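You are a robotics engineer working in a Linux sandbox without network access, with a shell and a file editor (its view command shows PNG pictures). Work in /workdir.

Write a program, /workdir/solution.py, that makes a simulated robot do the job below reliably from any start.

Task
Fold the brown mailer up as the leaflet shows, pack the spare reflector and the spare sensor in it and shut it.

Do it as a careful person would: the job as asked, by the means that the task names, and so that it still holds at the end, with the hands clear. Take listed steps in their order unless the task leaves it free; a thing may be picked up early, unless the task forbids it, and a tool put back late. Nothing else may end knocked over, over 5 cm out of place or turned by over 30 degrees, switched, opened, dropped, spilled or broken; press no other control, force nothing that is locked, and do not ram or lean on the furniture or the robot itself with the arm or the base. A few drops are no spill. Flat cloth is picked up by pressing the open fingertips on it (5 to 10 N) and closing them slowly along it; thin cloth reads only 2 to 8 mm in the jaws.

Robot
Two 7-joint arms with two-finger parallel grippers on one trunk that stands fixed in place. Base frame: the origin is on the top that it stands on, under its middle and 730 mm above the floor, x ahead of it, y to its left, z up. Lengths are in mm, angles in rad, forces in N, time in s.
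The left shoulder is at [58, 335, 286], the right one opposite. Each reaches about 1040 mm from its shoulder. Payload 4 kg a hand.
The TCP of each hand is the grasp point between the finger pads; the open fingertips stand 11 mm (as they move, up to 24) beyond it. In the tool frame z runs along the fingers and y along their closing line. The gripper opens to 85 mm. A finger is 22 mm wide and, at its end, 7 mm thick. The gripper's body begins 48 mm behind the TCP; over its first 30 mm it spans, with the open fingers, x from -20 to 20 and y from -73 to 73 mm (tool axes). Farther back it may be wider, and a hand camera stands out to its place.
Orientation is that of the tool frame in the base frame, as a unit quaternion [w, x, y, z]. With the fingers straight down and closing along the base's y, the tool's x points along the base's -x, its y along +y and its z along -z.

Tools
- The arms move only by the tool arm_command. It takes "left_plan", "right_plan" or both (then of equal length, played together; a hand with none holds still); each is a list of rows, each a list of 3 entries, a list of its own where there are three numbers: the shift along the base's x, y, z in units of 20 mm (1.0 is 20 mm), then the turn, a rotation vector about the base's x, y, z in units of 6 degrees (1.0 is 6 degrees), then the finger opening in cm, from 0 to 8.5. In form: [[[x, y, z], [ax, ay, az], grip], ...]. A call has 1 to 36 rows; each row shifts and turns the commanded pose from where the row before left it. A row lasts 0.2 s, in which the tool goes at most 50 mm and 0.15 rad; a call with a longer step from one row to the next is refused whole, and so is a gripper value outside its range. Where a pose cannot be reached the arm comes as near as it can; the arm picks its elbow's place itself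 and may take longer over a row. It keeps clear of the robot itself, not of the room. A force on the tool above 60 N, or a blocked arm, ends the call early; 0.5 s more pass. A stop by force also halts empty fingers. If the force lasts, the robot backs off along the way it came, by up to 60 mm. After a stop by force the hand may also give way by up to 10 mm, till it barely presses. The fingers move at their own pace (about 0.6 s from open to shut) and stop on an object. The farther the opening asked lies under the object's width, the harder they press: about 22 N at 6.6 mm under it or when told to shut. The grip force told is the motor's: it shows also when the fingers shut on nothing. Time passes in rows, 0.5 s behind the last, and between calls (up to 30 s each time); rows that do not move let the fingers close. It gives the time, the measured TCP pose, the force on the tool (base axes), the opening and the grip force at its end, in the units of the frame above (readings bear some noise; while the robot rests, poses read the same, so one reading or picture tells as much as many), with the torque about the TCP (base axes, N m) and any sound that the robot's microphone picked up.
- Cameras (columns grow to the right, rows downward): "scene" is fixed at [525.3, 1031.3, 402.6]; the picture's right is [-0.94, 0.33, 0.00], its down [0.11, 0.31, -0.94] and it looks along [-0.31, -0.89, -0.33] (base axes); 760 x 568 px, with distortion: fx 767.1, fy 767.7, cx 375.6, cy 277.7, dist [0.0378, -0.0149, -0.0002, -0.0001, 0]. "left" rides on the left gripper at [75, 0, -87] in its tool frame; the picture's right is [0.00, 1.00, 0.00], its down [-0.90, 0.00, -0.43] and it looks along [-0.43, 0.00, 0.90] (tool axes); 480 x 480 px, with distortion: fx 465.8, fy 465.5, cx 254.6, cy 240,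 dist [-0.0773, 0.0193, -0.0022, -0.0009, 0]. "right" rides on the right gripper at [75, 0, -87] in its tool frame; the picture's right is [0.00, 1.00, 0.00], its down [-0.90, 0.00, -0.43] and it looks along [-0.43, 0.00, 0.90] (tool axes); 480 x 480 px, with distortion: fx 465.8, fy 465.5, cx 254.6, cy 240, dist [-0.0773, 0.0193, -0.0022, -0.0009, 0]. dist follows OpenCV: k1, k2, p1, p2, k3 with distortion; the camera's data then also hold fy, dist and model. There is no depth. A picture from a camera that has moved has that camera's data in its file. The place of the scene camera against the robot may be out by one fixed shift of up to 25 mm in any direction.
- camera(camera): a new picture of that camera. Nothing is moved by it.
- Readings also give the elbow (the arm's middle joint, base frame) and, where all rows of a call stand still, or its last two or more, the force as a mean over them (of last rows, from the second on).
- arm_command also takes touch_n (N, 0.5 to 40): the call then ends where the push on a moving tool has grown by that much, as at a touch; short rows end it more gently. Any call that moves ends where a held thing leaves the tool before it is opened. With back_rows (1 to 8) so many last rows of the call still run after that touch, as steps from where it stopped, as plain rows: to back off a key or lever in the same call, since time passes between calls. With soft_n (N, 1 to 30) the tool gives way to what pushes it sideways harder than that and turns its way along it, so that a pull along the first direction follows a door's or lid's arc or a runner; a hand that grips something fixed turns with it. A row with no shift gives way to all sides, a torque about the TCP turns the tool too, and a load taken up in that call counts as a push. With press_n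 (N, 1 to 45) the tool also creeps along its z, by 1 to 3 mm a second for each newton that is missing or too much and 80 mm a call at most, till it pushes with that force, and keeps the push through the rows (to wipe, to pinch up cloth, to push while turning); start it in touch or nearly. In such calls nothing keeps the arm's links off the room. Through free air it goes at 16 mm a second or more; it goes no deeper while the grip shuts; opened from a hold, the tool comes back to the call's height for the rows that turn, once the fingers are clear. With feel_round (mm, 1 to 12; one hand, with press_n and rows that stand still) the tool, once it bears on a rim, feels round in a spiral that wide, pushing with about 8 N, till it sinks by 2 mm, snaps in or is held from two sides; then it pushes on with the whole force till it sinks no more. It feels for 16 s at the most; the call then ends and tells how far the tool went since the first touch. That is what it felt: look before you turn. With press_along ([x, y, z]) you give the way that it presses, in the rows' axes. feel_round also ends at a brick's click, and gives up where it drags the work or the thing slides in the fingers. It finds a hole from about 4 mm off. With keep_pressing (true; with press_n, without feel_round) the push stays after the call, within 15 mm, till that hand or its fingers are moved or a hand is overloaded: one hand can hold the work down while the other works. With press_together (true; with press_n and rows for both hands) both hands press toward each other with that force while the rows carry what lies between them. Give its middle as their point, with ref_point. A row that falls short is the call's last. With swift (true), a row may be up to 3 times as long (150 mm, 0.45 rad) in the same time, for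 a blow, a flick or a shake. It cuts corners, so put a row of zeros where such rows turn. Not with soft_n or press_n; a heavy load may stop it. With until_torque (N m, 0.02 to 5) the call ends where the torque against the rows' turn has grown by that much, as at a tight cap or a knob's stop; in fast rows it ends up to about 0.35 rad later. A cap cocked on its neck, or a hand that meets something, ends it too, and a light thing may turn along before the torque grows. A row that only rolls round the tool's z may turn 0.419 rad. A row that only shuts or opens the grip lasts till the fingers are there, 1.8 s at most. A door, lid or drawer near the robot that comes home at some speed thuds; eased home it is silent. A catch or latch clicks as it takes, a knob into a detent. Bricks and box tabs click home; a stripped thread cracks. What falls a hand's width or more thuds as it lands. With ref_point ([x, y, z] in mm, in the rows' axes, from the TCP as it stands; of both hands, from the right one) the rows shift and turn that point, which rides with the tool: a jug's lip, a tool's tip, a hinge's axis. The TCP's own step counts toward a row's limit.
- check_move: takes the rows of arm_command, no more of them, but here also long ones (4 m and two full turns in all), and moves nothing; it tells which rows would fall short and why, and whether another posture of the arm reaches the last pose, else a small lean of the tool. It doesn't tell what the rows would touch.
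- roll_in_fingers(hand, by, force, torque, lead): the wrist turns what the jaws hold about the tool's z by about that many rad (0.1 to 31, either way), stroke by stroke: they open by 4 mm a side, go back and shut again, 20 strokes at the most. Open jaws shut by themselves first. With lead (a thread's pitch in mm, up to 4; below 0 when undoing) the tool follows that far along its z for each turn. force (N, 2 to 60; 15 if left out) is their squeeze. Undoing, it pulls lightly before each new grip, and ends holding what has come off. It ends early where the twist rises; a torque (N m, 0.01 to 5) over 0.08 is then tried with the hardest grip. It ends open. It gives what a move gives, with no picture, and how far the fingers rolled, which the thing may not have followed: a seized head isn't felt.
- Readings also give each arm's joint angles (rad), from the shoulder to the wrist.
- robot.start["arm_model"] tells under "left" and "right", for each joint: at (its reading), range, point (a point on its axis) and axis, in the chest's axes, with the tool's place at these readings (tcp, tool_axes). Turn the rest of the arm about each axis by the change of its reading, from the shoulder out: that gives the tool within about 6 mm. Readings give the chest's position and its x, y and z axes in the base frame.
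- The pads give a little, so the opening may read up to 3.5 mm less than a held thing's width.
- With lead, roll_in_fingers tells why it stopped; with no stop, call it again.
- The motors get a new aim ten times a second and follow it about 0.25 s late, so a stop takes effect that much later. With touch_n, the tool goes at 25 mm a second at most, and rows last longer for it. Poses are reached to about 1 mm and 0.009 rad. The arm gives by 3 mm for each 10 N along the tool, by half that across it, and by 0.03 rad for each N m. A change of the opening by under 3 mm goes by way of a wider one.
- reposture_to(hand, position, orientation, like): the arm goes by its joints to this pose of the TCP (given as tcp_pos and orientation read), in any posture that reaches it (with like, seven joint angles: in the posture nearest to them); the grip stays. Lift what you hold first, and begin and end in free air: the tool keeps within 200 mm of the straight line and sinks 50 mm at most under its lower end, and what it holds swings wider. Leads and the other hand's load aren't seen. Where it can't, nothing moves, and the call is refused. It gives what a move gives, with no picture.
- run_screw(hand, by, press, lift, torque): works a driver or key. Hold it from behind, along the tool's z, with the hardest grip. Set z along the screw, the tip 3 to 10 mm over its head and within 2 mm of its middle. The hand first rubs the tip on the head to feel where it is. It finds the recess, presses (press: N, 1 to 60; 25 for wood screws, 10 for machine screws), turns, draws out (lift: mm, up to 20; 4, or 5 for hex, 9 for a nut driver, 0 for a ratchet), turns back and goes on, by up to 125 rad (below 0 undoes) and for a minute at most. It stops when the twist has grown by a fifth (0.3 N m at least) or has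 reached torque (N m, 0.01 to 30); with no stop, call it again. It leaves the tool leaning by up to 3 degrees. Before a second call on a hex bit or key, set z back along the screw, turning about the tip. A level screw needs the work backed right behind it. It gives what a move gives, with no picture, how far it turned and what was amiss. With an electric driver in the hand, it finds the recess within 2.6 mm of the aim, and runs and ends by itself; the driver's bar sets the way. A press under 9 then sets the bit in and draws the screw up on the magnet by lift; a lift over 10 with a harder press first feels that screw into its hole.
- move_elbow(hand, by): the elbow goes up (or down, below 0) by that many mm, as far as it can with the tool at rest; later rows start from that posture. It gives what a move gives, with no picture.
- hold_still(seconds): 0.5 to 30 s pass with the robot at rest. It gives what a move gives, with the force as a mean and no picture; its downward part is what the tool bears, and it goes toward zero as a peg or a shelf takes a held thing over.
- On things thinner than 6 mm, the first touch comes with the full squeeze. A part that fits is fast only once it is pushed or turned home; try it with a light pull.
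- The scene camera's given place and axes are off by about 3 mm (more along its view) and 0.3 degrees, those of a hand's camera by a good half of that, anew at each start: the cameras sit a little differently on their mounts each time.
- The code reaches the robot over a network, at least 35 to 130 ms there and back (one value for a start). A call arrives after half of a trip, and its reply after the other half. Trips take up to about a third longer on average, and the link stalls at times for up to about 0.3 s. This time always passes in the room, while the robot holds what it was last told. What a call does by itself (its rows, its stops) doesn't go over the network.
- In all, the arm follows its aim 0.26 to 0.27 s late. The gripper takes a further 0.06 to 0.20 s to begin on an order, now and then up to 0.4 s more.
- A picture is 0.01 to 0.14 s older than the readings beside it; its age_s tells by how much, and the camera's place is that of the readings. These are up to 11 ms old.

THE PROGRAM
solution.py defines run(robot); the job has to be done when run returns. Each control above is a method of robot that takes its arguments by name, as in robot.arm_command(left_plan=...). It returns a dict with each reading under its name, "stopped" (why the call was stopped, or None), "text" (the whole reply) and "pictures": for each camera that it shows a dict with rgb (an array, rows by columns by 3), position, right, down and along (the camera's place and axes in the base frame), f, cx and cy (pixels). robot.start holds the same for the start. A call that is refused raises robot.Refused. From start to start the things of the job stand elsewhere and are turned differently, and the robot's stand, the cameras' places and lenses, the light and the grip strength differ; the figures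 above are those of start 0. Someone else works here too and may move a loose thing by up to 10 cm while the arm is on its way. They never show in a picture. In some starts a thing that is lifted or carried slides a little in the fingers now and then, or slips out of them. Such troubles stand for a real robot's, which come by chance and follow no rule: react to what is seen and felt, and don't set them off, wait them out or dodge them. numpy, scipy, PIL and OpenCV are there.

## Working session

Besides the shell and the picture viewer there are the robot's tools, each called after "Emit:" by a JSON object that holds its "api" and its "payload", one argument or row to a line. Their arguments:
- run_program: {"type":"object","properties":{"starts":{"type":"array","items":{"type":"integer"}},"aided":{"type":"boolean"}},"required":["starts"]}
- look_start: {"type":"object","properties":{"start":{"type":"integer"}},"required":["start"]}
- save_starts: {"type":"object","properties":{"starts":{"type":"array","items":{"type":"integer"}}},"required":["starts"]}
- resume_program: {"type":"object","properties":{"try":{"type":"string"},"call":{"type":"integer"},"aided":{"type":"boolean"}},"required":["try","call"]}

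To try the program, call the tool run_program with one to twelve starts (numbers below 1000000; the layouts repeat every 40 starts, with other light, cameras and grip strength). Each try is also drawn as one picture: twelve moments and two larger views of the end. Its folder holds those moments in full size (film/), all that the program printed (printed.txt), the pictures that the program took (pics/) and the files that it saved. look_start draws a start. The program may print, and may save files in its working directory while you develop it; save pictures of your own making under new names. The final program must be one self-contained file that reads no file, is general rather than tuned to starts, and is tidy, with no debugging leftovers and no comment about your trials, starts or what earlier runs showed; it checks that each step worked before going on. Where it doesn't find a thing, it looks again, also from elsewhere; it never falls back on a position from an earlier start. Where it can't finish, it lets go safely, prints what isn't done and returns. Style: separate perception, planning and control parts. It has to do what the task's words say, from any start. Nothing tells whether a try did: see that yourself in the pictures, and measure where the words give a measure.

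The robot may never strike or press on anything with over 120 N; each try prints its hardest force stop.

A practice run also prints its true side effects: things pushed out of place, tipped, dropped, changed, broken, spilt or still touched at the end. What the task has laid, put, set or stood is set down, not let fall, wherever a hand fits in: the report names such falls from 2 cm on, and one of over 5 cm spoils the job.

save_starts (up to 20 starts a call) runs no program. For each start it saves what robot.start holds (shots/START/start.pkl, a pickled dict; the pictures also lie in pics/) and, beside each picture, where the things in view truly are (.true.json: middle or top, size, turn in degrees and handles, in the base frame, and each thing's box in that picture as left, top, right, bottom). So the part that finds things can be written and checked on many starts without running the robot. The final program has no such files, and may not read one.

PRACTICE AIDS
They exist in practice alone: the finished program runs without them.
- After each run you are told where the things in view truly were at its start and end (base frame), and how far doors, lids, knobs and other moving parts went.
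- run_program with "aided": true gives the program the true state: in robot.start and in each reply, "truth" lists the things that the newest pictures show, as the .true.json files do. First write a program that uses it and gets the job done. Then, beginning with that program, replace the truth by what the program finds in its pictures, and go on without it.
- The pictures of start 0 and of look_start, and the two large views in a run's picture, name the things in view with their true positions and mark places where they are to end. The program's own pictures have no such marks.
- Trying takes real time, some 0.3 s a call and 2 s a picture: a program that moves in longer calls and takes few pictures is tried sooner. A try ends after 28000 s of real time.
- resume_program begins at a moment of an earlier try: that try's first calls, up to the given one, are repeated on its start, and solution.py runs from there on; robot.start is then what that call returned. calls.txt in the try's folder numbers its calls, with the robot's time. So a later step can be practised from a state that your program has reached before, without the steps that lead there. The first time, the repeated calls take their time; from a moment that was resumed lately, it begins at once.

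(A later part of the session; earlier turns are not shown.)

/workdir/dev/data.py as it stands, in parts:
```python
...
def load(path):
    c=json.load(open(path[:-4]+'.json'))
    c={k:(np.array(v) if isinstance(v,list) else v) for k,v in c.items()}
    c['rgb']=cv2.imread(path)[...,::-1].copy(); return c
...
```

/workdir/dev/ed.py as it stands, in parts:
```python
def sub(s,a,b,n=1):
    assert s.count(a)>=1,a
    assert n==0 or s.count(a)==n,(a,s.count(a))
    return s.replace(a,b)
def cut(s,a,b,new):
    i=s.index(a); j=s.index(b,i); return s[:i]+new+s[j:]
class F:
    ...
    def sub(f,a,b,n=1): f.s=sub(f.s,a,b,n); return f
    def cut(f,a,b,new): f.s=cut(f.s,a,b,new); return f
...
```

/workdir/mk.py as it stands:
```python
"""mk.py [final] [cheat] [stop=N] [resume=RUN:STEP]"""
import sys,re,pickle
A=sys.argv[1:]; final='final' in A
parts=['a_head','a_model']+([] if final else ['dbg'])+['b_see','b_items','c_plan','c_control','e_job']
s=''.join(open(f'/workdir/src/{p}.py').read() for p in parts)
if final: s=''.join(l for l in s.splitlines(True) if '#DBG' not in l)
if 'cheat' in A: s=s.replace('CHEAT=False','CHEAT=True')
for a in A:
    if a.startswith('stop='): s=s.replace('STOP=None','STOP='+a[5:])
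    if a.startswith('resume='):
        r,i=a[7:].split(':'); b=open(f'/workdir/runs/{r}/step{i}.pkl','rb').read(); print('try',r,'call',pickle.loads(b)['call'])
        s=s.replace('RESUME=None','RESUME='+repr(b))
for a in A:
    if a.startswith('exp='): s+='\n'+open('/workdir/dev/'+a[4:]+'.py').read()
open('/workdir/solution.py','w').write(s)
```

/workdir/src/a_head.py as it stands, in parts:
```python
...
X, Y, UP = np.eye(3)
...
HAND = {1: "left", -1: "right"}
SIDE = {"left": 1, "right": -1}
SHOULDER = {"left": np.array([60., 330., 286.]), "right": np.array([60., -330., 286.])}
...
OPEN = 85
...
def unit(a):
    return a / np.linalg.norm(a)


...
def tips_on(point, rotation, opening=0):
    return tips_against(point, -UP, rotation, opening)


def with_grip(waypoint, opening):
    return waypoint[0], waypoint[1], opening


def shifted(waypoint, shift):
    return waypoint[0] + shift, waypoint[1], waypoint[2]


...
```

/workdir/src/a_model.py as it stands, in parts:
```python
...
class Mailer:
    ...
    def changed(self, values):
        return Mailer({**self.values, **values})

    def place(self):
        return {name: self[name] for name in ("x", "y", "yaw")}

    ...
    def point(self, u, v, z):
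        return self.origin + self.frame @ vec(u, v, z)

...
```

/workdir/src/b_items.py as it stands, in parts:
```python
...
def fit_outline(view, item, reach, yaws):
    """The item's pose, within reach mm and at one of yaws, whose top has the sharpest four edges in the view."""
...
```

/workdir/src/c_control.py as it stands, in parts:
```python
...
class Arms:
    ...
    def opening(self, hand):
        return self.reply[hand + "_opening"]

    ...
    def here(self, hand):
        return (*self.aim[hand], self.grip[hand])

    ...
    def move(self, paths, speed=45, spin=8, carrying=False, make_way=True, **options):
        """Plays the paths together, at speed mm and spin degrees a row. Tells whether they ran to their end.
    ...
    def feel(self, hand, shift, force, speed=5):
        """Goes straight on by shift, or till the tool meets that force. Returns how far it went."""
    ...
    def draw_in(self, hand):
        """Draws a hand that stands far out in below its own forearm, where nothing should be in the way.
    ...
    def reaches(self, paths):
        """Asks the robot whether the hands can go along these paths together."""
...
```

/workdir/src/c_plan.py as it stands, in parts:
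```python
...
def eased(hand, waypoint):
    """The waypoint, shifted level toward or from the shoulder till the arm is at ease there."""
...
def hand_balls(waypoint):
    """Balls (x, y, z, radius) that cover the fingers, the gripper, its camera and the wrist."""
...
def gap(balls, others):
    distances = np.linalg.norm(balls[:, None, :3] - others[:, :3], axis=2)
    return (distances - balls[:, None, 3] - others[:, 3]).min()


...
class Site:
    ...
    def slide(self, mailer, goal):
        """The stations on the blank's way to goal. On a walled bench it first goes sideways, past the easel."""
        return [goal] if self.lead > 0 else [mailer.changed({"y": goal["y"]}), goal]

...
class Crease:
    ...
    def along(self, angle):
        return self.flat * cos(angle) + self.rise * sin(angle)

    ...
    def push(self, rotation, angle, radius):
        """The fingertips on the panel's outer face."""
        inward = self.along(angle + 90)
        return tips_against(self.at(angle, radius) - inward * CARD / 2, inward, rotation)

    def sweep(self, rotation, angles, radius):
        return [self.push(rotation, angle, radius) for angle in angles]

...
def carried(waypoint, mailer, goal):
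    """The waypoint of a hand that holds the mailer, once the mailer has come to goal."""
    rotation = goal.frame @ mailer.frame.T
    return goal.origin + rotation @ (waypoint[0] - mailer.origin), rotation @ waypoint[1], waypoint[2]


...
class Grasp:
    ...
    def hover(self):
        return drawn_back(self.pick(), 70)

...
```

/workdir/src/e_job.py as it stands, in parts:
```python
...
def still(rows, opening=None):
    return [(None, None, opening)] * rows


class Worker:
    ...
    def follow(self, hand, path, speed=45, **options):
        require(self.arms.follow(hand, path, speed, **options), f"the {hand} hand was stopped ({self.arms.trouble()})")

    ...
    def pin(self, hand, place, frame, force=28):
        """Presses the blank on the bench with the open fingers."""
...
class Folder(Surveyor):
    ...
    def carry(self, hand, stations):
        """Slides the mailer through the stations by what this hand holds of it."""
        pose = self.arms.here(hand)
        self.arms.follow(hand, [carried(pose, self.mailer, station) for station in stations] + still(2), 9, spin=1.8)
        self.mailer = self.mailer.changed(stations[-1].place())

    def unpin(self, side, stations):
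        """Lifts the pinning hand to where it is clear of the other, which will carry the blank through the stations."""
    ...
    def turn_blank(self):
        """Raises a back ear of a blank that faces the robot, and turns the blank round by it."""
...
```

```bash
cd /workdir && cp -r src keep/src_083 && python3 - <<'EOF'
import sys; sys.path.insert(0,'dev')
from ed import F
with F('e_job') as f:
    f.sub('''        self.follow(hand, crease.sweep(leaning, (165, 150, 135, 120, 100, 85), 52)
                    + [tips_on(self.mailer.point(side * 35, -100, 52), upright)], 8)
''','''        sliding_off = ((165, 52), (150, 52), (135, 54), (120, 57), (100, 59), (85, 62), (70, 80))
        self.follow(hand, [crease.push(leaning, *state) for state in sliding_off], 8)
''')
    f.cut('''    def carry(self, hand, stations):''','''    def turn_blank(self):''','''    def carry(self, hands, stations):
        """Slides the mailer through the stations by what the first of the hands holds. A second one goes along."""
        paths = {hand: [carried(self.arms.here(hand), self.mailer, station) for station in stations] for hand in hands}
        for hand in hands[1:]:
            paths[hand] = [eased(hand, waypoint) for waypoint in paths[hand]]
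        self.arms.move({hand: path + still(2) for hand, path in paths.items()}, 9, spin=1.8)
        self.mailer = self.mailer.changed(stations[-1].place())

''')
    f.sub('''self.carry("left", turning''','''self.carry(["left"], turning''')
    f.sub('''self.carry(HAND[side], [goal])''','''self.carry([HAND[side]], [goal])''')
    f.sub('''        stations = self.site.slide(self.mailer, self.site.places["flat"])
        self.unpin(-side, stations)
        self.carry(hand, stations)
''','''        self.follow(HAND[-side], [tips_on(self.mailer.point(*place) + 20 * UP, pin[1], OPEN)], 10)
        self.carry([hand, HAND[-side]], self.site.slide(self.mailer, self.site.places["flat"]))
''')
    f.sub('''        if abs(self.arms.opening(hand) - width) > 4:
''','''        if not -4 < self.arms.opening(hand) - width < 4 + 0.45 * abs(grasp.skew):
''')
    f.sub('''        pose = with_grip(self.arms.here(hand), width + 10)
''','''        pose = with_grip(self.arms.here(hand), max(width, self.arms.opening(hand)) + 10)
''')
    f.sub('''        sharpness, seen = fit_outline(view, self.items[name], 20, self.items[name].yaw + np.arange(-10, 11))
''','''        play = 10 + abs(grasp.skew)
        sharpness, seen = fit_outline(view, self.items[name], 20, azimuth + np.arange(-play, play + 1))
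''')
with F('c_plan') as f:
    f.sub('''room = min(room, gap(hand_balls(grasp.hover()), obstacles))''','''room = min(room, gap(hand_balls(grasp.hover()), obstacles) + 10)''')
with F('c_control') as f:
    f.cut('''    def draw_in(self, hand):''','''    def reaches(self, paths):''','''    def draw_in(self, hand):
        """Draws a hand that stands far out in below its own forearm, feeling its way. At a touch it steps aside."""
        for aside in (0, 50, -100, 150):
            if aside:
                self.feel(hand, aside * X, 6)
            position = self.here(hand)[0]
            forearm = (self.reply[hand + "_elbow"] - position) * (1, 1, 0)
            length = min(np.linalg.norm(forearm), np.linalg.norm((SHOULDER[hand] - position)[:2]) - 230)
            if SIDE[hand] * position[1] < 400 or length < 0:
                return
            shift = length * unit(forearm) + max(400 - position[2], 10) * UP
            if self.feel(hand, shift, 6, 25) > 0.99 * np.linalg.norm(shift):
                return
            self.follow(hand, [shifted(self.here(hand), -20 * unit(shift))])

''')
EOF
cat dev/ed.py; grep -n "def carry" -A12 src/e_job.py; cat dev/dryall.sh; grep -h "draw_in" runs/08[03]_start*/log.txt | cut -c1-100; python3 - <<'EOF'
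import pickle,glob,numpy as np
for n in sorted(int(p.split('/')[1]) for p in glob.glob('shots/*/start.pkl')):
    s=pickle.load(open(f'shots/{n}/start.pkl','rb'))
    o=[(h,np.round(s[h+'_tcp_pos'])) for h,k in(('left',1),('right',-1)) if k*s[h+'_tcp_pos'][1]>400]
    if o: print(n,o)
EOF
```

```text
def sub(s,a,b,n=1):
    assert s.count(a)>=1,a
    assert n==0 or s.count(a)==n,(a,s.count(a))
    return s.replace(a,b)
def cut(s,a,b,new):
    i=s.index(a); j=s.index(b,i); return s[:i]+new+s[j:]
class F:
    def __init__(f,n): f.p=f'/workdir/src/{n}.py'; f.s=open(f.p).read()
    def sub(f,a,b,n=1): f.s=sub(f.s,a,b,n); return f
    def cut(f,a,b,new): f.s=cut(f.s,a,b,new); return f
    def __enter__(f): return f
    def __exit__(f,t,*a):
        if t is None: open(f.p,'w').write(f.s)
328:    def carry(self, hands, stations):
329-        """Slides the mailer through the stations by what the first of the hands holds. A second one goes along."""
330-        paths = {hand: [carried(self.arms.here(hand), self.mailer, station) for station in stations] for hand in hands}
331-        for hand in hands[1:]:
332-            paths[hand] = [eased(hand, waypoint) for waypoint in paths[hand]]
333-        self.arms.move({hand: path + still(2) for hand, path in paths.items()}, 9, spin=1.8)
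334-        self.mailer = self.mailer.changed(stations[-1].place())
335-
336-    def turn_blank(self):
337-        """Raises a back ear of a blank that faces the robot, and turns the blank round by it."""
338-        if not self.mailer.faces_robot():
339-            return
340-        ear, place = ("back ear", -1), (70, 98, CARD)
#!/bin/bash
# dryall.sh PATTERN N... : dry runs, two at a time; prints log lines matching PATTERN and near hand-hand / robot gaps
pat=$1; shift
one(){ d=/tmp/dry_$2; mkdir -p $d; cd $d; python3 /workdir/dev/dry.py $2 > out.txt 2>&1
 { echo "$2: $(grep -h "$1" log.txt | tr '\n' ' ')"; grep "'hh'\|robot'\|easel'\|wall'\|Error\|req" out.txt | grep -v "^crease_side.*'hh': \(9\|1[01]\)}\|^shut_lid.*'hh': 1[789]}" | grep -v "{'hh': [23][0-9]}" | cut -c1-170; } > sum.txt; }
export -f one
printf '%s\n' "$@" | xargs -P2 -I{} bash -c "one '$pat' {}"
for n in "$@"; do cat /tmp/dry_$n/sum.txt; done
#1 draw_in:1205 r 276,-402,401 g85 j7=-3.065 EL-36,-386,690 sw84 | x=130 y=-121 yaw=-91 
#1 draw_in:1205 r 78,-756,462 e7,-197,-11 g85 EL-69,-514,641 sw136 | x=227 y=-67 yaw=85 stopped in r
#7 draw_in:1205 r 70,-753,448 e0,-194,-16 g85 EL11,-457,682 sw51 | stopped in row 2 (right hand): th
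#13 draw_in:1205 r 53,-721,439 e-6,-161,-13 g85 EL4,-429,691 sw55 | stopped in row 3 (right hand): t
#19 draw_in:1205 r 46,-560,445 g85 sw163 | 
#1 draw_in:1205 r 280,-406,399 e3,0,-1 g85 j7=-3.065 EL-36,-388,692 sw87 | x=280 y=-103 yaw=62 
#1 draw_in:1205 r 278,-405,399 g85 j7=-3.063 EL-36,-388,693 sw86 | x=184 y=-117 yaw=103 
#1 draw_in:1205 l 64,560,399 g85 | x=198 y=89 yaw=58 
#1 draw_in:1205 r 260,-442,400 g85 sw60 | x=214 y=-132 yaw=75 
#1 draw_in:1205 r 246,-461,400 e-1,3,0 g85 sw50 | x=212 y=-104 yaw=65 
#1 draw_in:1205 r 256,-449,401 g85 sw55 | x=229 y=-114 yaw=54 
#1 draw_in:1205 r 283,-383,400 g86 j7=-3.063 sw56 | x=190 y=-77 yaw=55 
#1 draw_in:1205 r 101,-558,400 g85 | x=225 y=-83 yaw=67 
#1 draw_in:1205 r 253,-455,400 g85 | x=275 y=-140 yaw=80 
#1 draw_in:1239 r -30,-587,474 g85 sw196 | x=227 y=-67 yaw=85 
#1 draw_in:1239 l 72,562,399 g85 | x=198 y=89 yaw=58 
#1 draw_in:1239 r 287,-393,400 g85 j7=-3.026 sw51 | x=252 y=-150 yaw=55 
#1 draw_in:1239 r 261,-440,400 e0,3,0 g85 sw53 | x=204 y=-77 yaw=92 
#1 draw_in:1239 r 314,-317,400 g86 sw-186 | x=190 y=-77 yaw=55 
#1 draw_in:1239 r 288,-407,401 g85 sw47 | x=258 y=-129 yaw=106 
#1 draw_in:1239 l 290,402,401 g85 j7=-2.974 sw50 | x=202 y=122 yaw=54 
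#1 draw_in:1239 r 98,-562,400 g85 | x=222 y=-104 yaw=62 
#1 draw_in:1239 r 204,-717,446 e63,-172,-7 g85 EL99,-432,696 | x=227 y=-67 yaw=85 stopped in row 5 (
#2 draw_in:1239 r 189,-706,439 e89,-161,-17 g85 EL108,-440,690 | stopped in row 5 (right hand): the 
#3 draw_in:1239 r 221,-548,448 g85 | 
0 [('left', array([461., 595., 272.]))]
1 [('right', array([ 460., -553.,  298.]))]
3 [('left', array([467., 419., 236.]))]
4 [('left', array([476., 515., 332.]))]
5 [('right', array([  98., -803.,  289.]))]
8 [('right', array([ 237., -628.,  250.]))]
9 [('right', array([  62., -677.,  319.]))]
10 [('right', array([ 435., -493.,  251.]))]
12 [('right', array([ 166., -662.,  280.]))]
16 [('right', array([ 353., -535.,  342.]))]
17 [('left', array([211., 781., 287.]))]
20 [('right', array([  69., -805.,  270.]))]
21 [('right', array([ 522., -542.,  233.]))]
22 [('right', array([ 397., -501.,  292.]))]
23 [('left', array([439., 448., 288.]))]
24 [('right', array([ 398., -547.,  290.]))]
26 [('right', array([  70., -806.,  242.]))]
27 [('right', array([ 379., -499.,  320.]))]
32 [('right', array([ 432., -616.,  312.]))]
34 [('right', array([ 407., -477.,  322.]))]
36 [('right', array([ 429., -403.,  340.]))]
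37 [('right', array([ 456., -450.,  239.]))]
85 [('right', array([ 465., -592.,  262.]))]
90 [('right', array([ 221., -768.,  443.]))]
129 [('right', array([ 432., -455.,  295.]))]
130 [('right', array([  84., -797.,  463.]))]
132 [('right', array([ 166., -662.,  298.]))]
136 [('right', array([ 406., -478.,  327.]))]
137 [('left', array([323., 494., 248.]))]
140 [('right', array([ 444., -553.,  307.]))]
141 [('right', array([ 428., -459.,  246.]))]
142 [('right', array([ 427., -459.,  268.]))]
143 [('left', array([ 67., 801., 272.]))]
144 [('right', array([ 504., -582.,  251.]))]
146 [('right', array([ 468., -623.,  260.]))]
147 [('right', array([ 479., -581.,  255.]))]
152 [('right', array([ 451., -513.,  324.]))]
154 [('right', array([ 363., -511.,  334.]))]
156 [('right', array([ 458., -428.,  235.]))]
157 [('right', array([ 121., -671.,  321.]))]
160 [('left', array([508., 546., 247.]))]
161 [('right', array([ 474., -579.,  305.]))]
163 [('left', array([512., 533., 268.]))]
164 [('left', array([482., 576., 298.]))]
165 [('right', array([ 506., -568.,  278.]))]
169 [('right', array([  62., -677.,  322.]))]
```

```bash
cd /workdir && python3 mk.py stop=5 && dev/dryall.sh "handle" 4 3 9 14 2>&1 | tail -30
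```

```text
4: handle 1 40 (0, 0, 0) -90 (40, 45, 3.0) (180, 0) 
3: handle -1 -40 (0, 0, 0) 90 (-40, 45, 3.0) (-180, 0) 
fold_front_wall 1661 !! 55 {'right wall': -12, 'hh': 29} {'right': ([ 493.4, -187.1,   94.4])}
fold_front_wall 1662 !! 56 {'right wall': -12} {'left': ([462.5,  -0. , 250. ]), 'right': ([ 462.5, -300. ,  250. ])}
9: handle -1 -40 (0, 0, 0) 90 (-40, 45, 3.0) (-180, 0) 
fold_front_wall 1661 !! 47 {'right wall': -12, 'hh': 29} {'right': ([ 493.4, -327.1,   94.4])}
fold_front_wall 1662 !! 48 {'right wall': -12} {'left': ([ 451. , -128.9,  250. ]), 'right': ([ 462.5, -440. ,  250. ])}
14: handle 1 40 (0, 0, 0) -90 (40, 45, 3.0) (180, 0) 
```

Emit:
{"api": "run_program", "payload": {
  "starts": [90,130,26,143,164,152,163,169,154,17,156,142],
  "aided": true
}}

```text
start 90: the program ran to its end; ended at 175 s after 65 calls; force stops 0; side effects: none; picture: runs/086_start90/film.png
truly, at the start (base frame, mm): brown mailer middle [227.0, -67.0, 2.0], turned 85.0 degrees; spare reflector middle [82.0, 166.0, 9.0], turned 148.0 degrees; brown mailer inside top [223.0, -67.0, 3.0], turned 85.0 degrees; spare sensor middle [171.0, -426.0, 11.0], turned 168.0 degrees; dustpan middle [370.0, -900.0, 399.0], turned -90.0 degrees; brown mailer front wall middle [324.0, -76.0, 2.0], turned to 0.0 degrees (shut 90.0, open 0.0); brown mailer right front ear middle [335.0, 58.0, 2.0], turned to -0.0 degrees (shut 90.0, open 0.0); brown mailer right outer wall middle [239.0, 72.0, 2.0], turned to 0.0 degrees (shut 90.0, open 0.0); brown mailer right wall top middle [243.0, 107.0, 2.0], turned to 0.0 degrees (shut 90.0, open 0.0); brown mailer left front ear middle [311.0, -210.0, 2.0], turned to -0.0 degrees (shut 90.0, open 0.0); brown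 mailer right inner wall middle [246.0, 141.0, 2.0], turned to 0.0 degrees (shut 90.0, open 0.0); brown mailer left outer wall middle [214.0, -207.0, 2.0], turned to 0.0 degrees (shut 90.0, open 0.0); brown mailer back wall middle [129.0, -58.0, 2.0], turned to -0.0 degrees (shut 90.0, open 0.0); brown mailer right back ear middle [143.0, 76.0, 2.0], turned to 0.0 degrees (shut 90.0, open 0.0); brown mailer left wall top middle [211.0, -241.0, 2.0], turned to 0.0 degrees (shut 90.0, open 0.0); brown mailer left inner wall middle [208.0, -276.0, 2.0], turned to 0.0 degrees (shut 90.0, open 0.0)
truly, at the end (base frame, mm): brown mailer middle [279.0, 0.0, 2.0], turned 90.0 degrees; spare reflector middle [263.0, 321.0, 9.0], turned 180.0 degrees; brown mailer inside top [275.0, 0.0, 3.0], turned 90.0 degrees; spare sensor middle [171.0, -426.0, 11.0], turned 168.0 degrees; brown mailer right front ear middle [367.0, 128.0, 30.0], turned to -38.5 degrees (shut 90.0, open 0.0); brown mailer left front ear middle [366.0, -129.0, 30.0], turned to -38.5 degrees (shut 90.0, open 0.0); brown mailer right outer wall middle [280.0, 140.0, 2.0], turned to 0.1 degrees (shut 90.0, open 0.0); brown mailer left outer wall middle [279.0, -140.0, 2.0], turned to 0.2 degrees (shut 90.0, open 0.0); brown mailer right wall top middle [280.0, 175.0, 2.0], turned to -0.0 degrees (shut 90.0, open 0.0); brown mailer front wall middle [348.0, 0.0, 33.0], turned to 86.0 degrees (shut 90.0, open 0.0); brown mailer left wall top middle [279.0, -175.0, 2.0], turned to -0.0 degrees (shut 90.0, open 0.0); brown mailer right inner wall middle [280.0, 209.0, 2.0], turned to -0.0 degrees (shut 90.0, open 0.0); brown mailer left inner wall middle [279.0, -209.0, 2.0], turned to -0.0 degrees (shut 90.0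, open 0.0); brown mailer right back ear middle [183.0, 135.0, 2.0], turned to 0.1 degrees (shut 90.0, open 0.0); brown mailer left back ear middle [182.0, -135.0, 2.0], turned to 0.1 degrees (shut 90.0, open 0.0); brown mailer back wall middle [181.0, 0.0, 2.0], turned to 0.0 degrees (shut 90.0, open 0.0)
truly, parts that move: brown mailer front wall turns from 90 (shut) to 0 (open) degrees: 0 at the start, 0 to 161.8 on the way, 86 at the end; brown mailer right front ear turns from 90 (shut) to 0 (open) degrees: -0 at the start, -78.8 to -0 on the way, -38.5 at the end; brown mailer right outer wall turns from 90 (shut) to 0 (open) degrees: 0 at the start, 0 to 0.2 on the way, 0.1 at the end; brown mailer right wall top turns from 90 (shut) to 0 (open) degrees: 0 at the start, 0 to 0 on the way, -0 at the end; brown mailer left front ear turns from 90 (shut) to 0 (open) degrees: -0 at the start, -78.8 to -0 on the way, -38.5 at the end; brown mailer right inner wall turns from 90 (shut) to 0 (open) degrees: 0 at the start, 0 to 0 on the way, -0 at the end; brown mailer left outer wall turns from 90 (shut) to 0 (open) degrees: 0 at the start, 0 to 0.2 on the way, 0.2 at the end; brown mailer back wall turns from 90 (shut) to 0 (open) degrees: -0 at the start, -0 to 0.3 on the way, 0 at the end
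Done: the mailer is folded, packed and shut.

start 130: the program ran to its end; ended at 185 s after 68 calls; force stops 0; side effects: none; picture: runs/086_start130/film.png
truly, at the start (base frame, mm): brown mailer middle [227.0, -67.0, 2.0], turned 85.0 degrees; spare reflector middle [82.0, 166.0, 9.0], turned 148.0 degrees; brown mailer inside top [223.0, -67.0, 3.0], turned 85.0 degrees; spare sensor middle [171.0, -426.0, 11.0], turned 168.0 degrees; brown mailer right front ear middle [335.0, 58.0, 2.0], turned to -0.0 degrees (shut 90.0, open 0.0); brown mailer front wall middle [324.0, -76.0, 2.0], turned to 0.0 degrees (shut 90.0, open 0.0); brown mailer right outer wall middle [239.0, 72.0, 2.0], turned to 0.0 degrees (shut 90.0, open 0.0); brown mailer right wall top middle [243.0, 107.0, 2.0], turned to 0.0 degrees (shut 90.0, open 0.0); dustpan middle [370.0, -900.0, 399.0], turned -90.0 degrees; brown mailer right inner wall middle [246.0, 141.0, 2.0], turned to 0.0 degrees (shut 90.0, open 0.0); brown mailer left front ear middle [311.0, -210.0, 2.0], turned to -0.0 degrees (shut 90.0, open 0.0); brown mailer right back ear middle [143.0, 76.0, 2.0], turned to 0.0 degrees (shut 90.0, open 0.0); brown mailer back wall middle [129.0, -59.0, 2.0], turned to -0.0 degrees (shut 90.0, open 0.0); brown mailer left outer wall middle [214.0, -207.0, 2.0], turned to 0.0 degrees (shut 90.0, open 0.0); brown mailer left wall top middle [211.0, -242.0, 2.0], turned to 0.0 degrees (shut 90.0, open 0.0); brown mailer left inner wall middle [208.0, -276.0, 2.0], turned to 0.0 degrees (shut 90.0, open 0.0)
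truly, at the end (base frame, mm): brown mailer middle [280.0, -1.0, 2.0], turned 90.0 degrees; spare reflector middle [267.0, 321.0, 9.0], turned 180.0 degrees; brown mailer inside top [276.0, -1.0, 3.0], turned 90.0 degrees; spare sensor middle [171.0, -426.0, 11.0], turned 168.0 degrees; brown mailer left front ear middle [367.0, -129.0, 30.0], turned to -38.2 degrees (shut 90.0, open 0.0); brown mailer right front ear middle [366.0, 128.0, 30.0], turned to -38.2 degrees (shut 90.0, open 0.0); brown mailer left outer wall middle [280.0, -141.0, 2.0], turned to 0.5 degrees (shut 90.0, open 0.0); brown mailer left wall top middle [280.0, -176.0, 2.0], turned to -0.0 degrees (shut 90.0, open 0.0); brown mailer right outer wall middle [279.0, 139.0, 2.0], turned to 0.3 degrees (shut 90.0, open 0.0); brown mailer front wall middle [348.0, -1.0, 33.0], turned to 86.1 degrees (shut 90.0, open 0.0); brown mailer right wall top middle [279.0, 174.0, 2.0], turned to -0.0 degrees (shut 90.0, open 0.0); brown mailer left inner wall middle [280.0, -210.0, 2.0], turned to -0.0 degrees (shut 90.0, open 0.0); brown mailer right inner wall middle [279.0, 208.0, 2.0], turned to -0.0 degrees (shut 90.0, open 0.0); brown mailer left back ear middle [183.0, -136.0, 2.0], turned to 0.1 degrees (shut 90.0, open 0.0); brown mailer right back ear middle [182.0, 134.0, 2.0], turned to 0.2 degrees (shut 90.0, open 0.0); brown mailer back wall middle [181.0, -1.0, 2.0], turned to 0.0 degrees (shut 90.0, open 0.0)
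truly, parts that move: brown mailer right front ear turns from 90 (shut) to 0 (open) degrees: -0 at the start, -78.8 to -0 on the way, -38.2 at the end; brown mailer front wall turns from 90 (shut) to 0 (open) degrees: 0 at the start, 0 to 161.6 on the way, 86.1 at the end; brown mailer right outer wall turns from 90 (shut) to 0 (open) degrees: 0 at the start, 0 to 0.3 on the way, 0.3 at the end; brown mailer right wall top turns from 90 (shut) to 0 (open) degrees: 0 at the start, 0 to 0 on the way, -0 at the end; brown mailer right inner wall turns from 90 (shut) to 0 (open) degrees: 0 at the start, 0 to 0 on the way, -0 at the end; brown mailer left front ear turns from 90 (shut) to 0 (open) degrees: -0 at the start, -78.8 to -0 on the way, -38.2 at the end; brown mailer right back ear turns from 90 (shut) to 0 (open) degrees: 0 at the start, 0 to 0.2 on the way, 0.2 at the end; brown mailer back wall turns from 90 (shut) to 0 (open) degrees: -0 at the start, -0 to 1.5 on the way, 0 at the end
survey: a hand did not get to its place (out of reach)
Done: the mailer is folded, packed and shut.

start 26: the program ran to its end; ended at 207 s after 81 calls; force stops 0; side effects: none; picture: runs/086_start26/film.png
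truly, at the start (base frame, mm): brown mailer middle [212.0, -104.0, 2.0], turned 65.0 degrees; spare reflector middle [192.0, 256.0, 9.0], turned -45.0 degrees; brown mailer inside top [208.0, -102.0, 3.0], turned 65.0 degrees; spare sensor middle [255.0, -574.0, 11.0], turned 165.0 degrees; brown mailer right front ear middle [356.0, -21.0, 2.0], turned to -0.0 degrees (shut 90.0, open 0.0); brown mailer right outer wall middle [270.0, 23.0, 2.0], turned to 0.0 degrees (shut 90.0, open 0.0); brown mailer right wall top middle [285.0, 55.0, 2.0], turned to 0.0 degrees (shut 90.0, open 0.0); brown mailer right inner wall middle [299.0, 86.0, 2.0], turned to 0.0 degrees (shut 90.0, open 0.0); lid middle [280.0, -860.0, 22.0], turned -90.0 degrees; brown mailer front wall middle [301.0, -144.0, 2.0], turned to 0.0 degrees (shut 90.0, open 0.0); brown mailer right back ear middle [180.0, 59.0, 2.0], turned to 0.0 degrees (shut 90.0, open 0.0); brown mailer back wall middle [123.0, -63.0, 2.0], turned to -0.0 degrees (shut 90.0, open 0.0); penetrating oil can middle [280.0, -860.0, -51.0], turned -90.0 degrees; brown mailer left front ear middle [244.0, -267.0, 2.0], turned to -0.0 degrees (shut 90.0, open 0.0); brown mailer right lid wing middle [84.0, 87.0, 2.0], turned to 0.0 degrees (shut 90.0, open 0.0); brown mailer left outer wall middle [154.0, -231.0, 2.0], turned to 0.0 degrees (shut 90.0, open 0.0)
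truly, at the end (base frame, mm): brown mailer middle [276.0, 4.0, 2.0], turned 90.0 degrees; spare reflector middle [263.0, 320.0, 9.0], turned 0.0 degrees; brown mailer inside top [272.0, 4.0, 3.0], turned 90.0 degrees; spare sensor middle [255.0, -574.0, 11.0], turned 165.0 degrees; brown mailer right front ear middle [363.0, 133.0, 31.0], turned to -38.9 degrees (shut 90.0, open 0.0); brown mailer left front ear middle [364.0, -124.0, 31.0], turned to -38.9 degrees (shut 90.0, open 0.0); brown mailer front wall middle [345.0, 4.0, 33.0], turned to 86.6 degrees (shut 90.0, open 0.0); brown mailer right outer wall middle [275.0, 144.0, 2.0], turned to 0.2 degrees (shut 90.0, open 0.0); brown mailer right wall top middle [275.0, 179.0, 2.0], turned to -0.0 degrees (shut 90.0, open 0.0); brown mailer left outer wall middle [277.0, -136.0, 2.0], turned to 0.3 degrees (shut 90.0, open 0.0); brown mailer left wall top middle [278.0, -171.0, 2.0], turned to -0.0 degrees (shut 90.0, open 0.0); brown mailer left inner wall middle [278.0, -205.0, 2.0], turned to -0.0 degrees (shut 90.0, open 0.0); brown mailer right inner wall middle [275.0, 213.0, 2.0], turned to -0.0 degrees (shut 90.0, open 0.0); brown mailer right back ear middle [179.0, 138.0, 2.0], turned to 0.2 degrees (shut 90.0, open 0.0); brown mailer left back ear middle [180.0, -132.0, 2.0], turned to 0.1 degrees (shut 90.0, open 0.0); brown mailer back wall middle [178.0, 3.0, 2.0], turned to 0.0 degrees (shut 90.0, open 0.0)
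truly, parts that move: brown mailer right front ear turns from 90 (shut) to 0 (open) degrees: -0 at the start, -78.8 to -0 on the way, -38.9 at the end; brown mailer right outer wall turns from 90 (shut) to 0 (open) degrees: 0 at the start, 0 to 0.2 on the way, 0.2 at the end; brown mailer right wall top turns from 90 (shut) to 0 (open) degrees: 0 at the start, 0 to 0 on the way, -0 at the end; brown mailer right inner wall turns from 90 (shut) to 0 (open) degrees: 0 at the start, 0 to 0 on the way, -0 at the end; brown mailer front wall turns from 90 (shut) to 0 (open) degrees: 0 at the start, 0 to 161.9 on the way, 86.6 at the end; brown mailer right back ear turns from 90 (shut) to 0 (open) degrees: 0 at the start, 0 to 0.2 on the way, 0.2 at the end; brown mailer back wall turns from 90 (shut) to 0 (open) degrees: -0 at the start, -0 to 0.9 on the way, 0 at the end; brown mailer left front ear turns from 90 (shut) to 0 (open) degrees: -0 at the start, -78.8 to -0 on the way, -38.9 at the end
clear away: the reflector slipped out of the fingers
Done: the mailer is folded, packed and shut.

start 143: the program ran to its end; ended at 250 s after 94 calls; force stops 0; side effects: none; picture: runs/086_start143/film.png
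truly, at the start (base frame, mm): brown mailer middle [198.0, 89.0, 2.0], turned 58.0 degrees; spare reflector middle [164.0, 402.0, 9.0], turned 45.0 degrees; brown mailer inside top [195.0, 91.0, 3.0], turned 58.0 degrees; spare sensor middle [44.0, -241.0, 11.0], turned 2.0 degrees; rusty roller middle [185.0, 884.0, 28.0], turned 90.0 degrees; brown mailer front wall middle [281.0, 37.0, 2.0], turned to 0.0 degrees (shut 90.0, open 0.0); rusty roller middle [185.0, 956.0, 28.0], turned 90.0 degrees; roller cradle middle [185.0, 920.0, 10.0], turned 90.0 degrees; brown mailer right front ear middle [352.0, 152.0, 2.0], turned to -0.0 degrees (shut 90.0, open 0.0); brown mailer left front ear middle [209.0, -77.0, 2.0], turned to -0.0 degrees (shut 90.0, open 0.0); brown mailer right outer wall middle [273.0, 207.0, 2.0], turned to 0.0 degrees (shut 90.0, open 0.0); brown mailer right wall top middle [291.0, 237.0, 2.0], turned to 0.0 degrees (shut 90.0, open 0.0); brown mailer right inner wall middle [309.0, 266.0, 2.0], turned to 0.0 degrees (shut 90.0, open 0.0); brown mailer left outer wall middle [124.0, -30.0, 2.0], turned to 0.0 degrees (shut 90.0, open 0.0); brown mailer back wall middle [115.0, 141.0, 2.0], turned to -0.0 degrees (shut 90.0, open 0.0); brown mailer left wall top middle [106.0, -60.0, 2.0], turned to 0.0 degrees (shut 90.0, open 0.0)
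truly, at the end (base frame, mm): brown mailer middle [280.0, 2.0, 2.0], turned 90.0 degrees; spare reflector middle [164.0, 402.0, 9.0], turned 45.0 degrees; brown mailer inside top [276.0, 2.0, 3.0], turned 90.0 degrees; spare sensor middle [303.0, 366.0, 11.0], turned -180.0 degrees; brown mailer left front ear middle [367.0, -126.0, 31.0], turned to -38.6 degrees (shut 90.0, open 0.0); brown mailer right front ear middle [367.0, 130.0, 31.0], turned to -38.6 degrees (shut 90.0, open 0.0); brown mailer left outer wall middle [280.0, -138.0, 2.0], turned to 0.4 degrees (shut 90.0, open 0.0); brown mailer left wall top middle [280.0, -173.0, 2.0], turned to -0.0 degrees (shut 90.0, open 0.0); brown mailer right outer wall middle [280.0, 142.0, 2.0], turned to 0.2 degrees (shut 90.0, open 0.0); brown mailer front wall middle [349.0, 2.0, 33.0], turned to 86.6 degrees (shut 90.0, open 0.0); brown mailer right wall top middle [280.0, 177.0, 2.0], turned to -0.0 degrees (shut 90.0, open 0.0); brown mailer left inner wall middle [280.0, -207.0, 2.0], turned to -0.0 degrees (shut 90.0, open 0.0); brown mailer right inner wall middle [280.0, 211.0, 2.0], turned to -0.0 degrees (shut 90.0, open 0.0); brown mailer left back ear middle [183.0, -133.0, 2.0], turned to 0.1 degrees (shut 90.0, open 0.0); brown mailer right back ear middle [184.0, 137.0, 2.0], turned to 0.1 degrees (shut 90.0, open 0.0); brown mailer back wall middle [182.0, 2.0, 2.0], turned to 0.0 degrees (shut 90.0, open 0.0)
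truly, parts that move: brown mailer front wall turns from 90 (shut) to 0 (open) degrees: 0 at the start, 0 to 161.7 on the way, 86.6 at the end; brown mailer right front ear turns from 90 (shut) to 0 (open) degrees: -0 at the start, -78.8 to 0.1 on the way, -38.6 at the end; brown mailer left front ear turns from 90 (shut) to 0 (open) degrees: -0 at the start, -78.8 to -0 on the way, -38.6 at the end; brown mailer right outer wall turns from 90 (shut) to 0 (open) degrees: 0 at the start, 0 to 0.3 on the way, 0.2 at the end; brown mailer right wall top turns from 90 (shut) to 0 (open) degrees: 0 at the start, 0 to 0 on the way, -0 at the end; brown mailer right inner wall turns from 90 (shut) to 0 (open) degrees: 0 at the start, 0 to 0 on the way, -0 at the end; brown mailer left outer wall turns from 90 (shut) to 0 (open) degrees: 0 at the start, 0 to 0.5 on the way, 0.4 at the end; brown mailer back wall turns from 90 (shut) to 0 (open) degrees: -0 at the start, -0 to 1.9 on the way, 0 at the end
clear away: the fingers missed the sensor
Done: the mailer is folded, packed and shut.

start 164: the program ran to its end; ended at 177 s after 66 calls; force stops 0; side effects: none; picture: runs/086_start164/film.png
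truly, at the start (base frame, mm): brown mailer middle [202.0, 122.0, 2.0], turned 54.0 degrees; spare reflector middle [192.0, 409.0, 9.0], turned 178.0 degrees; brown mailer inside top [199.0, 125.0, 3.0], turned 54.0 degrees; spare sensor middle [98.0, -193.0, 11.0], turned -145.0 degrees; brown mailer front wall middle [281.0, 65.0, 2.0], turned to 0.0 degrees (shut 90.0, open 0.0); brown mailer right front ear middle [360.0, 175.0, 2.0], turned to -0.0 degrees (shut 90.0, open 0.0); brown mailer right outer wall middle [285.0, 236.0, 2.0], turned to 0.0 degrees (shut 90.0, open 0.0); brown mailer right wall top middle [305.0, 264.0, 2.0], turned to 0.0 degrees (shut 90.0, open 0.0); brown mailer left front ear middle [201.0, -44.0, 2.0], turned to -0.0 degrees (shut 90.0, open 0.0); brown mailer right inner wall middle [325.0, 292.0, 2.0], turned to 0.0 degrees (shut 90.0, open 0.0); brown mailer left outer wall middle [120.0, 9.0, 2.0], turned to 0.0 degrees (shut 90.0, open 0.0); brown mailer back wall middle [123.0, 180.0, 2.0], turned to -0.0 degrees (shut 90.0, open 0.0); brown mailer right back ear middle [203.0, 288.0, 2.0], turned to 0.0 degrees (shut 90.0, open 0.0); brown mailer left wall top middle [100.0, -19.0, 2.0], turned to 0.0 degrees (shut 90.0, open 0.0)
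truly, at the end (base frame, mm): brown mailer middle [277.0, -1.0, 2.0], turned 90.0 degrees; spare reflector middle [192.0, 409.0, 9.0], turned 178.0 degrees; brown mailer inside top [273.0, -1.0, 3.0], turned 90.0 degrees; spare sensor middle [258.0, -319.0, 11.0], turned -179.0 degrees; brown mailer left front ear middle [365.0, -128.0, 31.0], turned to -38.8 degrees (shut 90.0, open 0.0); brown mailer right front ear middle [363.0, 128.0, 31.0], turned to -38.8 degrees (shut 90.0, open 0.0); brown mailer left outer wall middle [278.0, -141.0, 2.0], turned to 0.2 degrees (shut 90.0, open 0.0); brown mailer right outer wall middle [276.0, 139.0, 2.0], turned to 0.2 degrees (shut 90.0, open 0.0); brown mailer left wall top middle [279.0, -176.0, 2.0], turned to -0.0 degrees (shut 90.0, open 0.0); brown mailer right wall top middle [276.0, 174.0, 2.0], turned to -0.0 degrees (shut 90.0, open 0.0); brown mailer front wall middle [346.0, 0.0, 33.0], turned to 86.5 degrees (shut 90.0, open 0.0); brown mailer left inner wall middle [279.0, -210.0, 2.0], turned to -0.0 degrees (shut 90.0, open 0.0); brown mailer right inner wall middle [276.0, 209.0, 2.0], turned to -0.0 degrees (shut 90.0, open 0.0); brown mailer left back ear middle [182.0, -136.0, 2.0], turned to 0.3 degrees (shut 90.0, open 0.0); brown mailer right back ear middle [180.0, 133.0, 2.0], turned to 0.1 degrees (shut 90.0, open 0.0); brown mailer back wall middle [179.0, -1.0, 2.0], turned to 0.0 degrees (shut 90.0, open 0.0)
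truly, parts that move: brown mailer front wall turns from 90 (shut) to 0 (open) degrees: 0 at the start, 0 to 161.9 on the way, 86.5 at the end; brown mailer right front ear turns from 90 (shut) to 0 (open) degrees: -0 at the start, -78.8 to -0 on the way, -38.8 at the end; brown mailer right outer wall turns from 90 (shut) to 0 (open) degrees: 0 at the start, 0 to 0.2 on the way, 0.2 at the end; brown mailer right wall top turns from 90 (shut) to 0 (open) degrees: 0 at the start, 0 to 0 on the way, -0 at the end; brown mailer left front ear turns from 90 (shut) to 0 (open) degrees: -0 at the start, -78.8 to 0.2 on the way, -38.8 at the end; brown mailer right inner wall turns from 90 (shut) to 0 (open) degrees: 0 at the start, 0 to 0 on the way, -0 at the end; brown mailer left outer wall turns from 90 (shut) to 0 (open) degrees: 0 at the start, 0 to 0.3 on the way, 0.2 at the end; brown mailer back wall turns from 90 (shut) to 0 (open) degrees: -0 at the start, -0 to 0.4 on the way, 0 at the end
Done: the mailer is folded, packed and shut.

start 152: the program ran to its end; ended at 238 s after 90 calls; force stops 1, the hardest at 60 N; side effects: none; picture: runs/086_start152/film.png
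truly, at the start (base frame, mm): brown mailer middle [252.0, -150.0, 2.0], turned 55.0 degrees; spare reflector middle [57.0, 186.0, 9.0], turned 77.0 degrees; brown mailer inside top [249.0, -148.0, 3.0], turned 55.0 degrees; spare sensor middle [202.0, -436.0, 11.0], turned 60.0 degrees; brown mailer right front ear middle [409.0, -96.0, 2.0], turned to -0.0 degrees (shut 90.0, open 0.0); brown mailer right wall top middle [353.0, -7.0, 2.0], turned to 0.0 degrees (shut 90.0, open 0.0); brown mailer right inner wall middle [373.0, 21.0, 2.0], turned to 0.0 degrees (shut 90.0, open 0.0); brown mailer right outer wall middle [333.0, -36.0, 2.0], turned to 0.0 degrees (shut 90.0, open 0.0); brown mailer front wall middle [332.0, -207.0, 2.0], turned to 0.0 degrees (shut 90.0, open 0.0); brown mailer right back ear middle [251.0, 16.0, 2.0], turned to 0.0 degrees (shut 90.0, open 0.0); brown mailer left front ear middle [253.0, -316.0, 2.0], turned to -0.0 degrees (shut 90.0, open 0.0); brown mailer back wall middle [172.0, -93.0, 2.0], turned to -0.0 degrees (shut 90.0, open 0.0)
truly, at the end (base frame, mm): brown mailer middle [278.0, -1.0, 2.0], turned 90.0 degrees; spare reflector middle [264.0, 319.0, 9.0], turned 170.0 degrees; brown mailer inside top [274.0, -1.0, 3.0], turned 90.0 degrees; spare sensor middle [202.0, -436.0, 11.0], turned 60.0 degrees; brown mailer right front ear middle [364.0, 128.0, 31.0], turned to -39.1 degrees (shut 90.0, open 0.0); brown mailer left front ear middle [366.0, -128.0, 31.0], turned to -39.1 degrees (shut 90.0, open 0.0); brown mailer left outer wall middle [279.0, -141.0, 2.0], turned to 0.2 degrees (shut 90.0, open 0.0); brown mailer right outer wall middle [277.0, 139.0, 2.0], turned to 0.1 degrees (shut 90.0, open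 0.0); brown mailer left wall top middle [279.0, -175.0, 2.0], turned to -0.0 degrees (shut 90.0, open 0.0); brown mailer right wall top middle [277.0, 174.0, 2.0], turned to -0.1 degrees (shut 90.0, open 0.0); brown mailer front wall middle [346.0, 0.0, 33.0], turned to 86.9 degrees (shut 90.0, open 0.0); brown mailer left inner wall middle [280.0, -210.0, 2.0], turned to -0.0 degrees (shut 90.0, open 0.0); brown mailer right inner wall middle [277.0, 209.0, 2.0], turned to -0.0 degrees (shut 90.0, open 0.0); brown mailer left back ear middle [182.0, -136.0, 2.0], turned to 0.1 degrees (shut 90.0, open 0.0); brown mailer right back ear middle [181.0, 134.0, 2.0], turned to 0.3 degrees (shut 90.0, open 0.0); brown mailer back wall middle [180.0, -1.0, 2.0], turned to 0.0 degrees (shut 90.0, open 0.0)
truly, parts that move: brown mailer right front ear turns from 90 (shut) to 0 (open) degrees: -0 at the start, -78.8 to -0 on the way, -39.1 at the end; brown mailer right wall top turns from 90 (shut) to 0 (open) degrees: 0 at the start, -0.1 to 0 on the way, -0.1 at the end; brown mailer right inner wall turns from 90 (shut) to 0 (open) degrees: 0 at the start, 0 to 0 on the way, -0 at the end; brown mailer right outer wall turns from 90 (shut) to 0 (open) degrees: 0 at the start, 0 to 0.4 on the way, 0.1 at the end; brown mailer front wall turns from 90 (shut) to 0 (open) degrees: 0 at the start, 0 to 162 on the way, 86.9 at the end; brown mailer right back ear turns from 90 (shut) to 0 (open) degrees: 0 at the start, 0 to 0.3 on the way, 0.3 at the end; brown mailer left front ear turns from 90 (shut) to 0 (open) degrees: -0 at the start, -78.8 to -0 on the way, -39.1 at the end; brown mailer back wall turns from 90 (shut) to 0 (open) degrees: -0 at the start, -0 to 0.4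 on the way, 0 at the end
fold front wall: the left hand was stopped (stopped in row 10 (right hand): the force on the tool passed its limit at 60 N (the readings are from after the stop); the commanded pose is now the measured one)
Done: the mailer is folded, packed and shut.

start 163: the program ran to its end; ended at 267 s after 92 calls; force stops 0; side effects: none; picture: runs/086_start163/film.png
truly, at the start (base frame, mm): brown mailer middle [177.0, 94.0, 2.0], turned -115.0 degrees; spare reflector middle [163.0, -202.0, 9.0], turned -124.0 degrees; brown mailer inside top [180.0, 93.0, 3.0], turned -115.0 degrees; spare sensor middle [313.0, 364.0, 11.0], turned -155.0 degrees; leaflet middle [496.0, 413.0, 133.0], turned -88.0 degrees; brown mailer lid middle [352.0, 11.0, 2.0], turned to -0.0 degrees (shut 90.0, open 0.0); brown mailer tuck flap middle [436.0, -29.0, 2.0], turned to -0.0 degrees (shut 90.0, open 0.0); brown mailer left lid wing middle [405.0, 119.0, 2.0], turned to 0.0 degrees (shut 90.0, open 0.0); brown mailer back wall middle [265.0, 52.0, 2.0], turned to -0.0 degrees (shut 90.0, open 0.0); brown mailer right lid wing middle [302.0, -98.0, 2.0], turned to 0.0 degrees (shut 90.0, open 0.0); brown mailer left back ear middle [322.0, 175.0, 2.0], turned to 0.0 degrees (shut 90.0, open 0.0); brown mailer right back ear middle [206.0, -69.0, 2.0], turned to 0.0 degrees (shut 90.0, open 0.0); brown mailer left outer wall middle [237.0, 221.0, 2.0], turned to 0.0 degrees (shut 90.0, open 0.0); brown mailer right outer wall middle [117.0, -32.0, 2.0], turned to 0.0 degrees (shut 90.0, open 0.0); brown mailer left wall top middle [252.0, 252.0, 2.0], turned to 0.0 degrees (shut 90.0, open 0.0); brown mailer left inner wall middle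 [266.0, 283.0, 2.0], turned to 0.0 degrees (shut 90.0, open 0.0)
truly, at the end (base frame, mm): brown mailer middle [379.0, -152.0, 2.0], turned 90.0 degrees; spare reflector middle [264.0, -467.0, 9.0], turned -180.0 degrees; brown mailer inside top [375.0, -152.0, 3.0], turned 90.0 degrees; spare sensor middle [313.0, 364.0, 11.0], turned -155.0 degrees; brown mailer left front ear middle [465.0, -282.0, 30.0], turned to -38.1 degrees (shut 90.0, open 0.0); brown mailer right front ear middle [467.0, -25.0, 30.0], turned to -38.1 degrees (shut 90.0, open 0.0); brown mailer right outer wall middle [380.0, -12.0, 2.0], turned to 0.3 degrees (shut 90.0, open 0.0); brown mailer left outer wall middle [378.0, -292.0, 2.0], turned to 0.2 degrees (shut 90.0, open 0.0); brown mailer right wall top middle [380.0, 22.0, 2.0], turned to 0.0 degrees (shut 90.0, open 0.0); brown mailer front wall middle [448.0, -153.0, 33.0], turned to 86.0 degrees (shut 90.0, open 0.0); brown mailer left wall top middle [378.0, -327.0, 2.0], turned to -0.0 degrees (shut 90.0, open 0.0); brown mailer right inner wall middle [381.0, 57.0, 2.0], turned to -0.0 degrees (shut 90.0, open 0.0); brown mailer left inner wall middle [377.0, -362.0, 2.0], turned to -0.0 degrees (shut 90.0, open 0.0); brown mailer left back ear middle [281.0, -275.0, 25.0], turned to 51.1 degrees (shut 90.0, open 0.0); brown mailer right back ear middle [283.0, -17.0, 2.0], turned to 0.4 degrees (shut 90.0, open 0.0); brown mailer back wall middle [281.0, -152.0, 2.0], turned to 0.1 degrees (shut 90.0, open 0.0)
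truly, parts that move: brown mailer lid turns from 90 (shut) to 0 (open) degrees: -0 at the start, -0.1 to 0.2 on the way, -0.1 at the end; brown mailer tuck flap turns from 90 (shut) to 0 (open) degrees: -0 at the start, -0 to -0 on the way, -0 at the end; brown mailer left lid wing turns from 90 (shut) to 0 (open) degrees: 0 at the start, 0 to 0.2 on the way, 0.2 at the end; brown mailer back wall turns from 90 (shut) to 0 (open) degrees: -0 at the start, -0.2 to 1.4 on the way, 0.1 at the end; brown mailer right lid wing turns from 90 (shut) to 0 (open) degrees: 0 at the start, 0 to 0.4 on the way, 0.4 at the end; brown mailer left back ear turns from 90 (shut) to 0 (open) degrees: 0 at the start, 0 to 89.8 on the way, 51.1 at the end; brown mailer right back ear turns from 90 (shut) to 0 (open) degrees: 0 at the start, 0 to 0.4 on the way, 0.4 at the end; brown mailer left outer wall turns from 90 (shut) to 0 (open) degrees: 0 at the start, 0 to 0.4 on the way, 0.2 at the end
Done: the mailer is folded, packed and shut.

start 169: the program ran to its end; ended at 269 s after 95 calls; force stops 0; side effects: none; picture: runs/086_start169/film.png
truly, at the start (base frame, mm): brown mailer middle [130.0, -121.0, 2.0], turned -91.0 degrees; spare reflector middle [82.0, -558.0, 9.0], turned 98.0 degrees; brown mailer inside top [134.0, -121.0, 3.0], turned -91.0 degrees; spare sensor middle [257.0, 226.0, 11.0], turned 43.0 degrees; brown mailer left lid wing middle [327.0, -3.0, 2.0], turned to 0.0 degrees (shut 90.0, open 0.0); brown mailer tuck flap middle [417.0, -125.0, 2.0], turned to -0.0 degrees (shut 90.0, open 0.0); brown mailer lid middle [324.0, -123.0, 2.0], turned to -0.0 degrees (shut 90.0, open 0.0); leaflet middle [473.0, 209.0, 133.0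], turned -82.0 degrees; brown mailer left back ear middle [228.0, 13.0, 2.0], turned to 0.0 degrees (shut 90.0, open 0.0); brown mailer back wall middle [228.0, -122.0, 2.0], turned to -0.0 degrees (shut 90.0, open 0.0); brown mailer left outer wall middle [131.0, 19.0, 2.0], turned to 0.0 degrees (shut 90.0, open 0.0); brown mailer right lid wing middle [324.0, -244.0, 2.0], turned to 0.0 degrees (shut 90.0, open 0.0); brown mailer left wall top middle [132.0, 54.0, 2.0], turned to 0.0 degrees (shut 90.0, open 0.0); brown mailer left inner wall middle [132.0, 88.0, 2.0], turned to 0.0 degrees (shut 90.0, open 0.0); brown mailer right back ear middle [224.0, -257.0, 2.0], turned to 0.0 degrees (shut 90.0, open 0.0); rusty roller middle [165.0, -934.0, 28.0], turned -90.0 degrees
truly, at the end (base frame, mm): brown mailer middle [379.0, -291.0, 2.0], turned 89.0 degrees; spare reflector middle [82.0, -558.0, 9.0], turned 98.0 degrees; brown mailer inside top [375.0, -291.0, 3.0], turned 89.0 degrees; spare sensor middle [257.0, 226.0, 11.0], turned 43.0 degrees; brown mailer left front ear middle [465.0, -421.0, 30.0], turned to -38.0 degrees (shut 90.0, open 0.0); brown mailer right front ear middle [468.0, -164.0, 30.0], turned to -38.0 degrees (shut 90.0, open 0.0); brown mailer right wall top middle [381.0, -117.0, 2.0], turned to -0.0 degrees (shut 90.0, open 0.0); brown mailer right outer wall middle [381.0, -151.0, 2.0], turned to 0.3 degrees (shut 90.0, open 0.0); brown mailer right inner wall middle [381.0, -82.0, 2.0], turned to -0.0 degrees (shut 90.0, open 0.0); brown mailer left outer wall middle [378.0, -431.0, 2.0], turned to 0.2 degrees (shut 90.0, open 0.0); brown mailer front wall middle [448.0, -292.0, 33.0], turned to 85.4 degrees (shut 90.0, open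 0.0); brown mailer left wall top middle [377.0, -466.0, 2.0], turned to -0.1 degrees (shut 90.0, open 0.0); brown mailer left inner wall middle [377.0, -501.0, 2.0], turned to -0.0 degrees (shut 90.0, open 0.0); brown mailer left back ear middle [281.0, -414.0, 25.0], turned to 51.3 degrees (shut 90.0, open 0.0); brown mailer right back ear middle [284.0, -156.0, 2.0], turned to 0.3 degrees (shut 90.0, open 0.0); brown mailer back wall middle [281.0, -290.0, 2.0], turned to 0.1 degrees (shut 90.0, open 0.0)
truly, parts that move: brown mailer left lid wing turns from 90 (shut) to 0 (open) degrees: 0 at the start, 0 to 0.3 on the way, 0.3 at the end; brown mailer tuck flap turns from 90 (shut) to 0 (open) degrees: -0 at the start, -0 to -0 on the way, -0 at the end; brown mailer lid turns from 90 (shut) to 0 (open) degrees: -0 at the start, -0.1 to 0.2 on the way, -0.1 at the end; brown mailer left back ear turns from 90 (shut) to 0 (open) degrees: 0 at the start, 0 to 90.3 on the way, 51.3 at the end; brown mailer back wall turns from 90 (shut) to 0 (open) degrees: -0 at the start, -0.3 to 1.2 on the way, 0.1 at the end; brown mailer left outer wall turns from 90 (shut) to 0 (open) degrees: 0 at the start, 0 to 0.6 on the way, 0.2 at the end; brown mailer right lid wing turns from 90 (shut) to 0 (open) degrees: 0 at the start, 0 to 0.3 on the way, 0.3 at the end; brown mailer left wall top turns from 90 (shut) to 0 (open) degrees: 0 at the start, -0.1 to 0 on the way, -0.1 at the end
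Done: the mailer is folded, packed and shut.

start 154: the program ran to its end; ended at 188 s after 67 calls; force stops 0; side effects: none; picture: runs/086_start154/film.png
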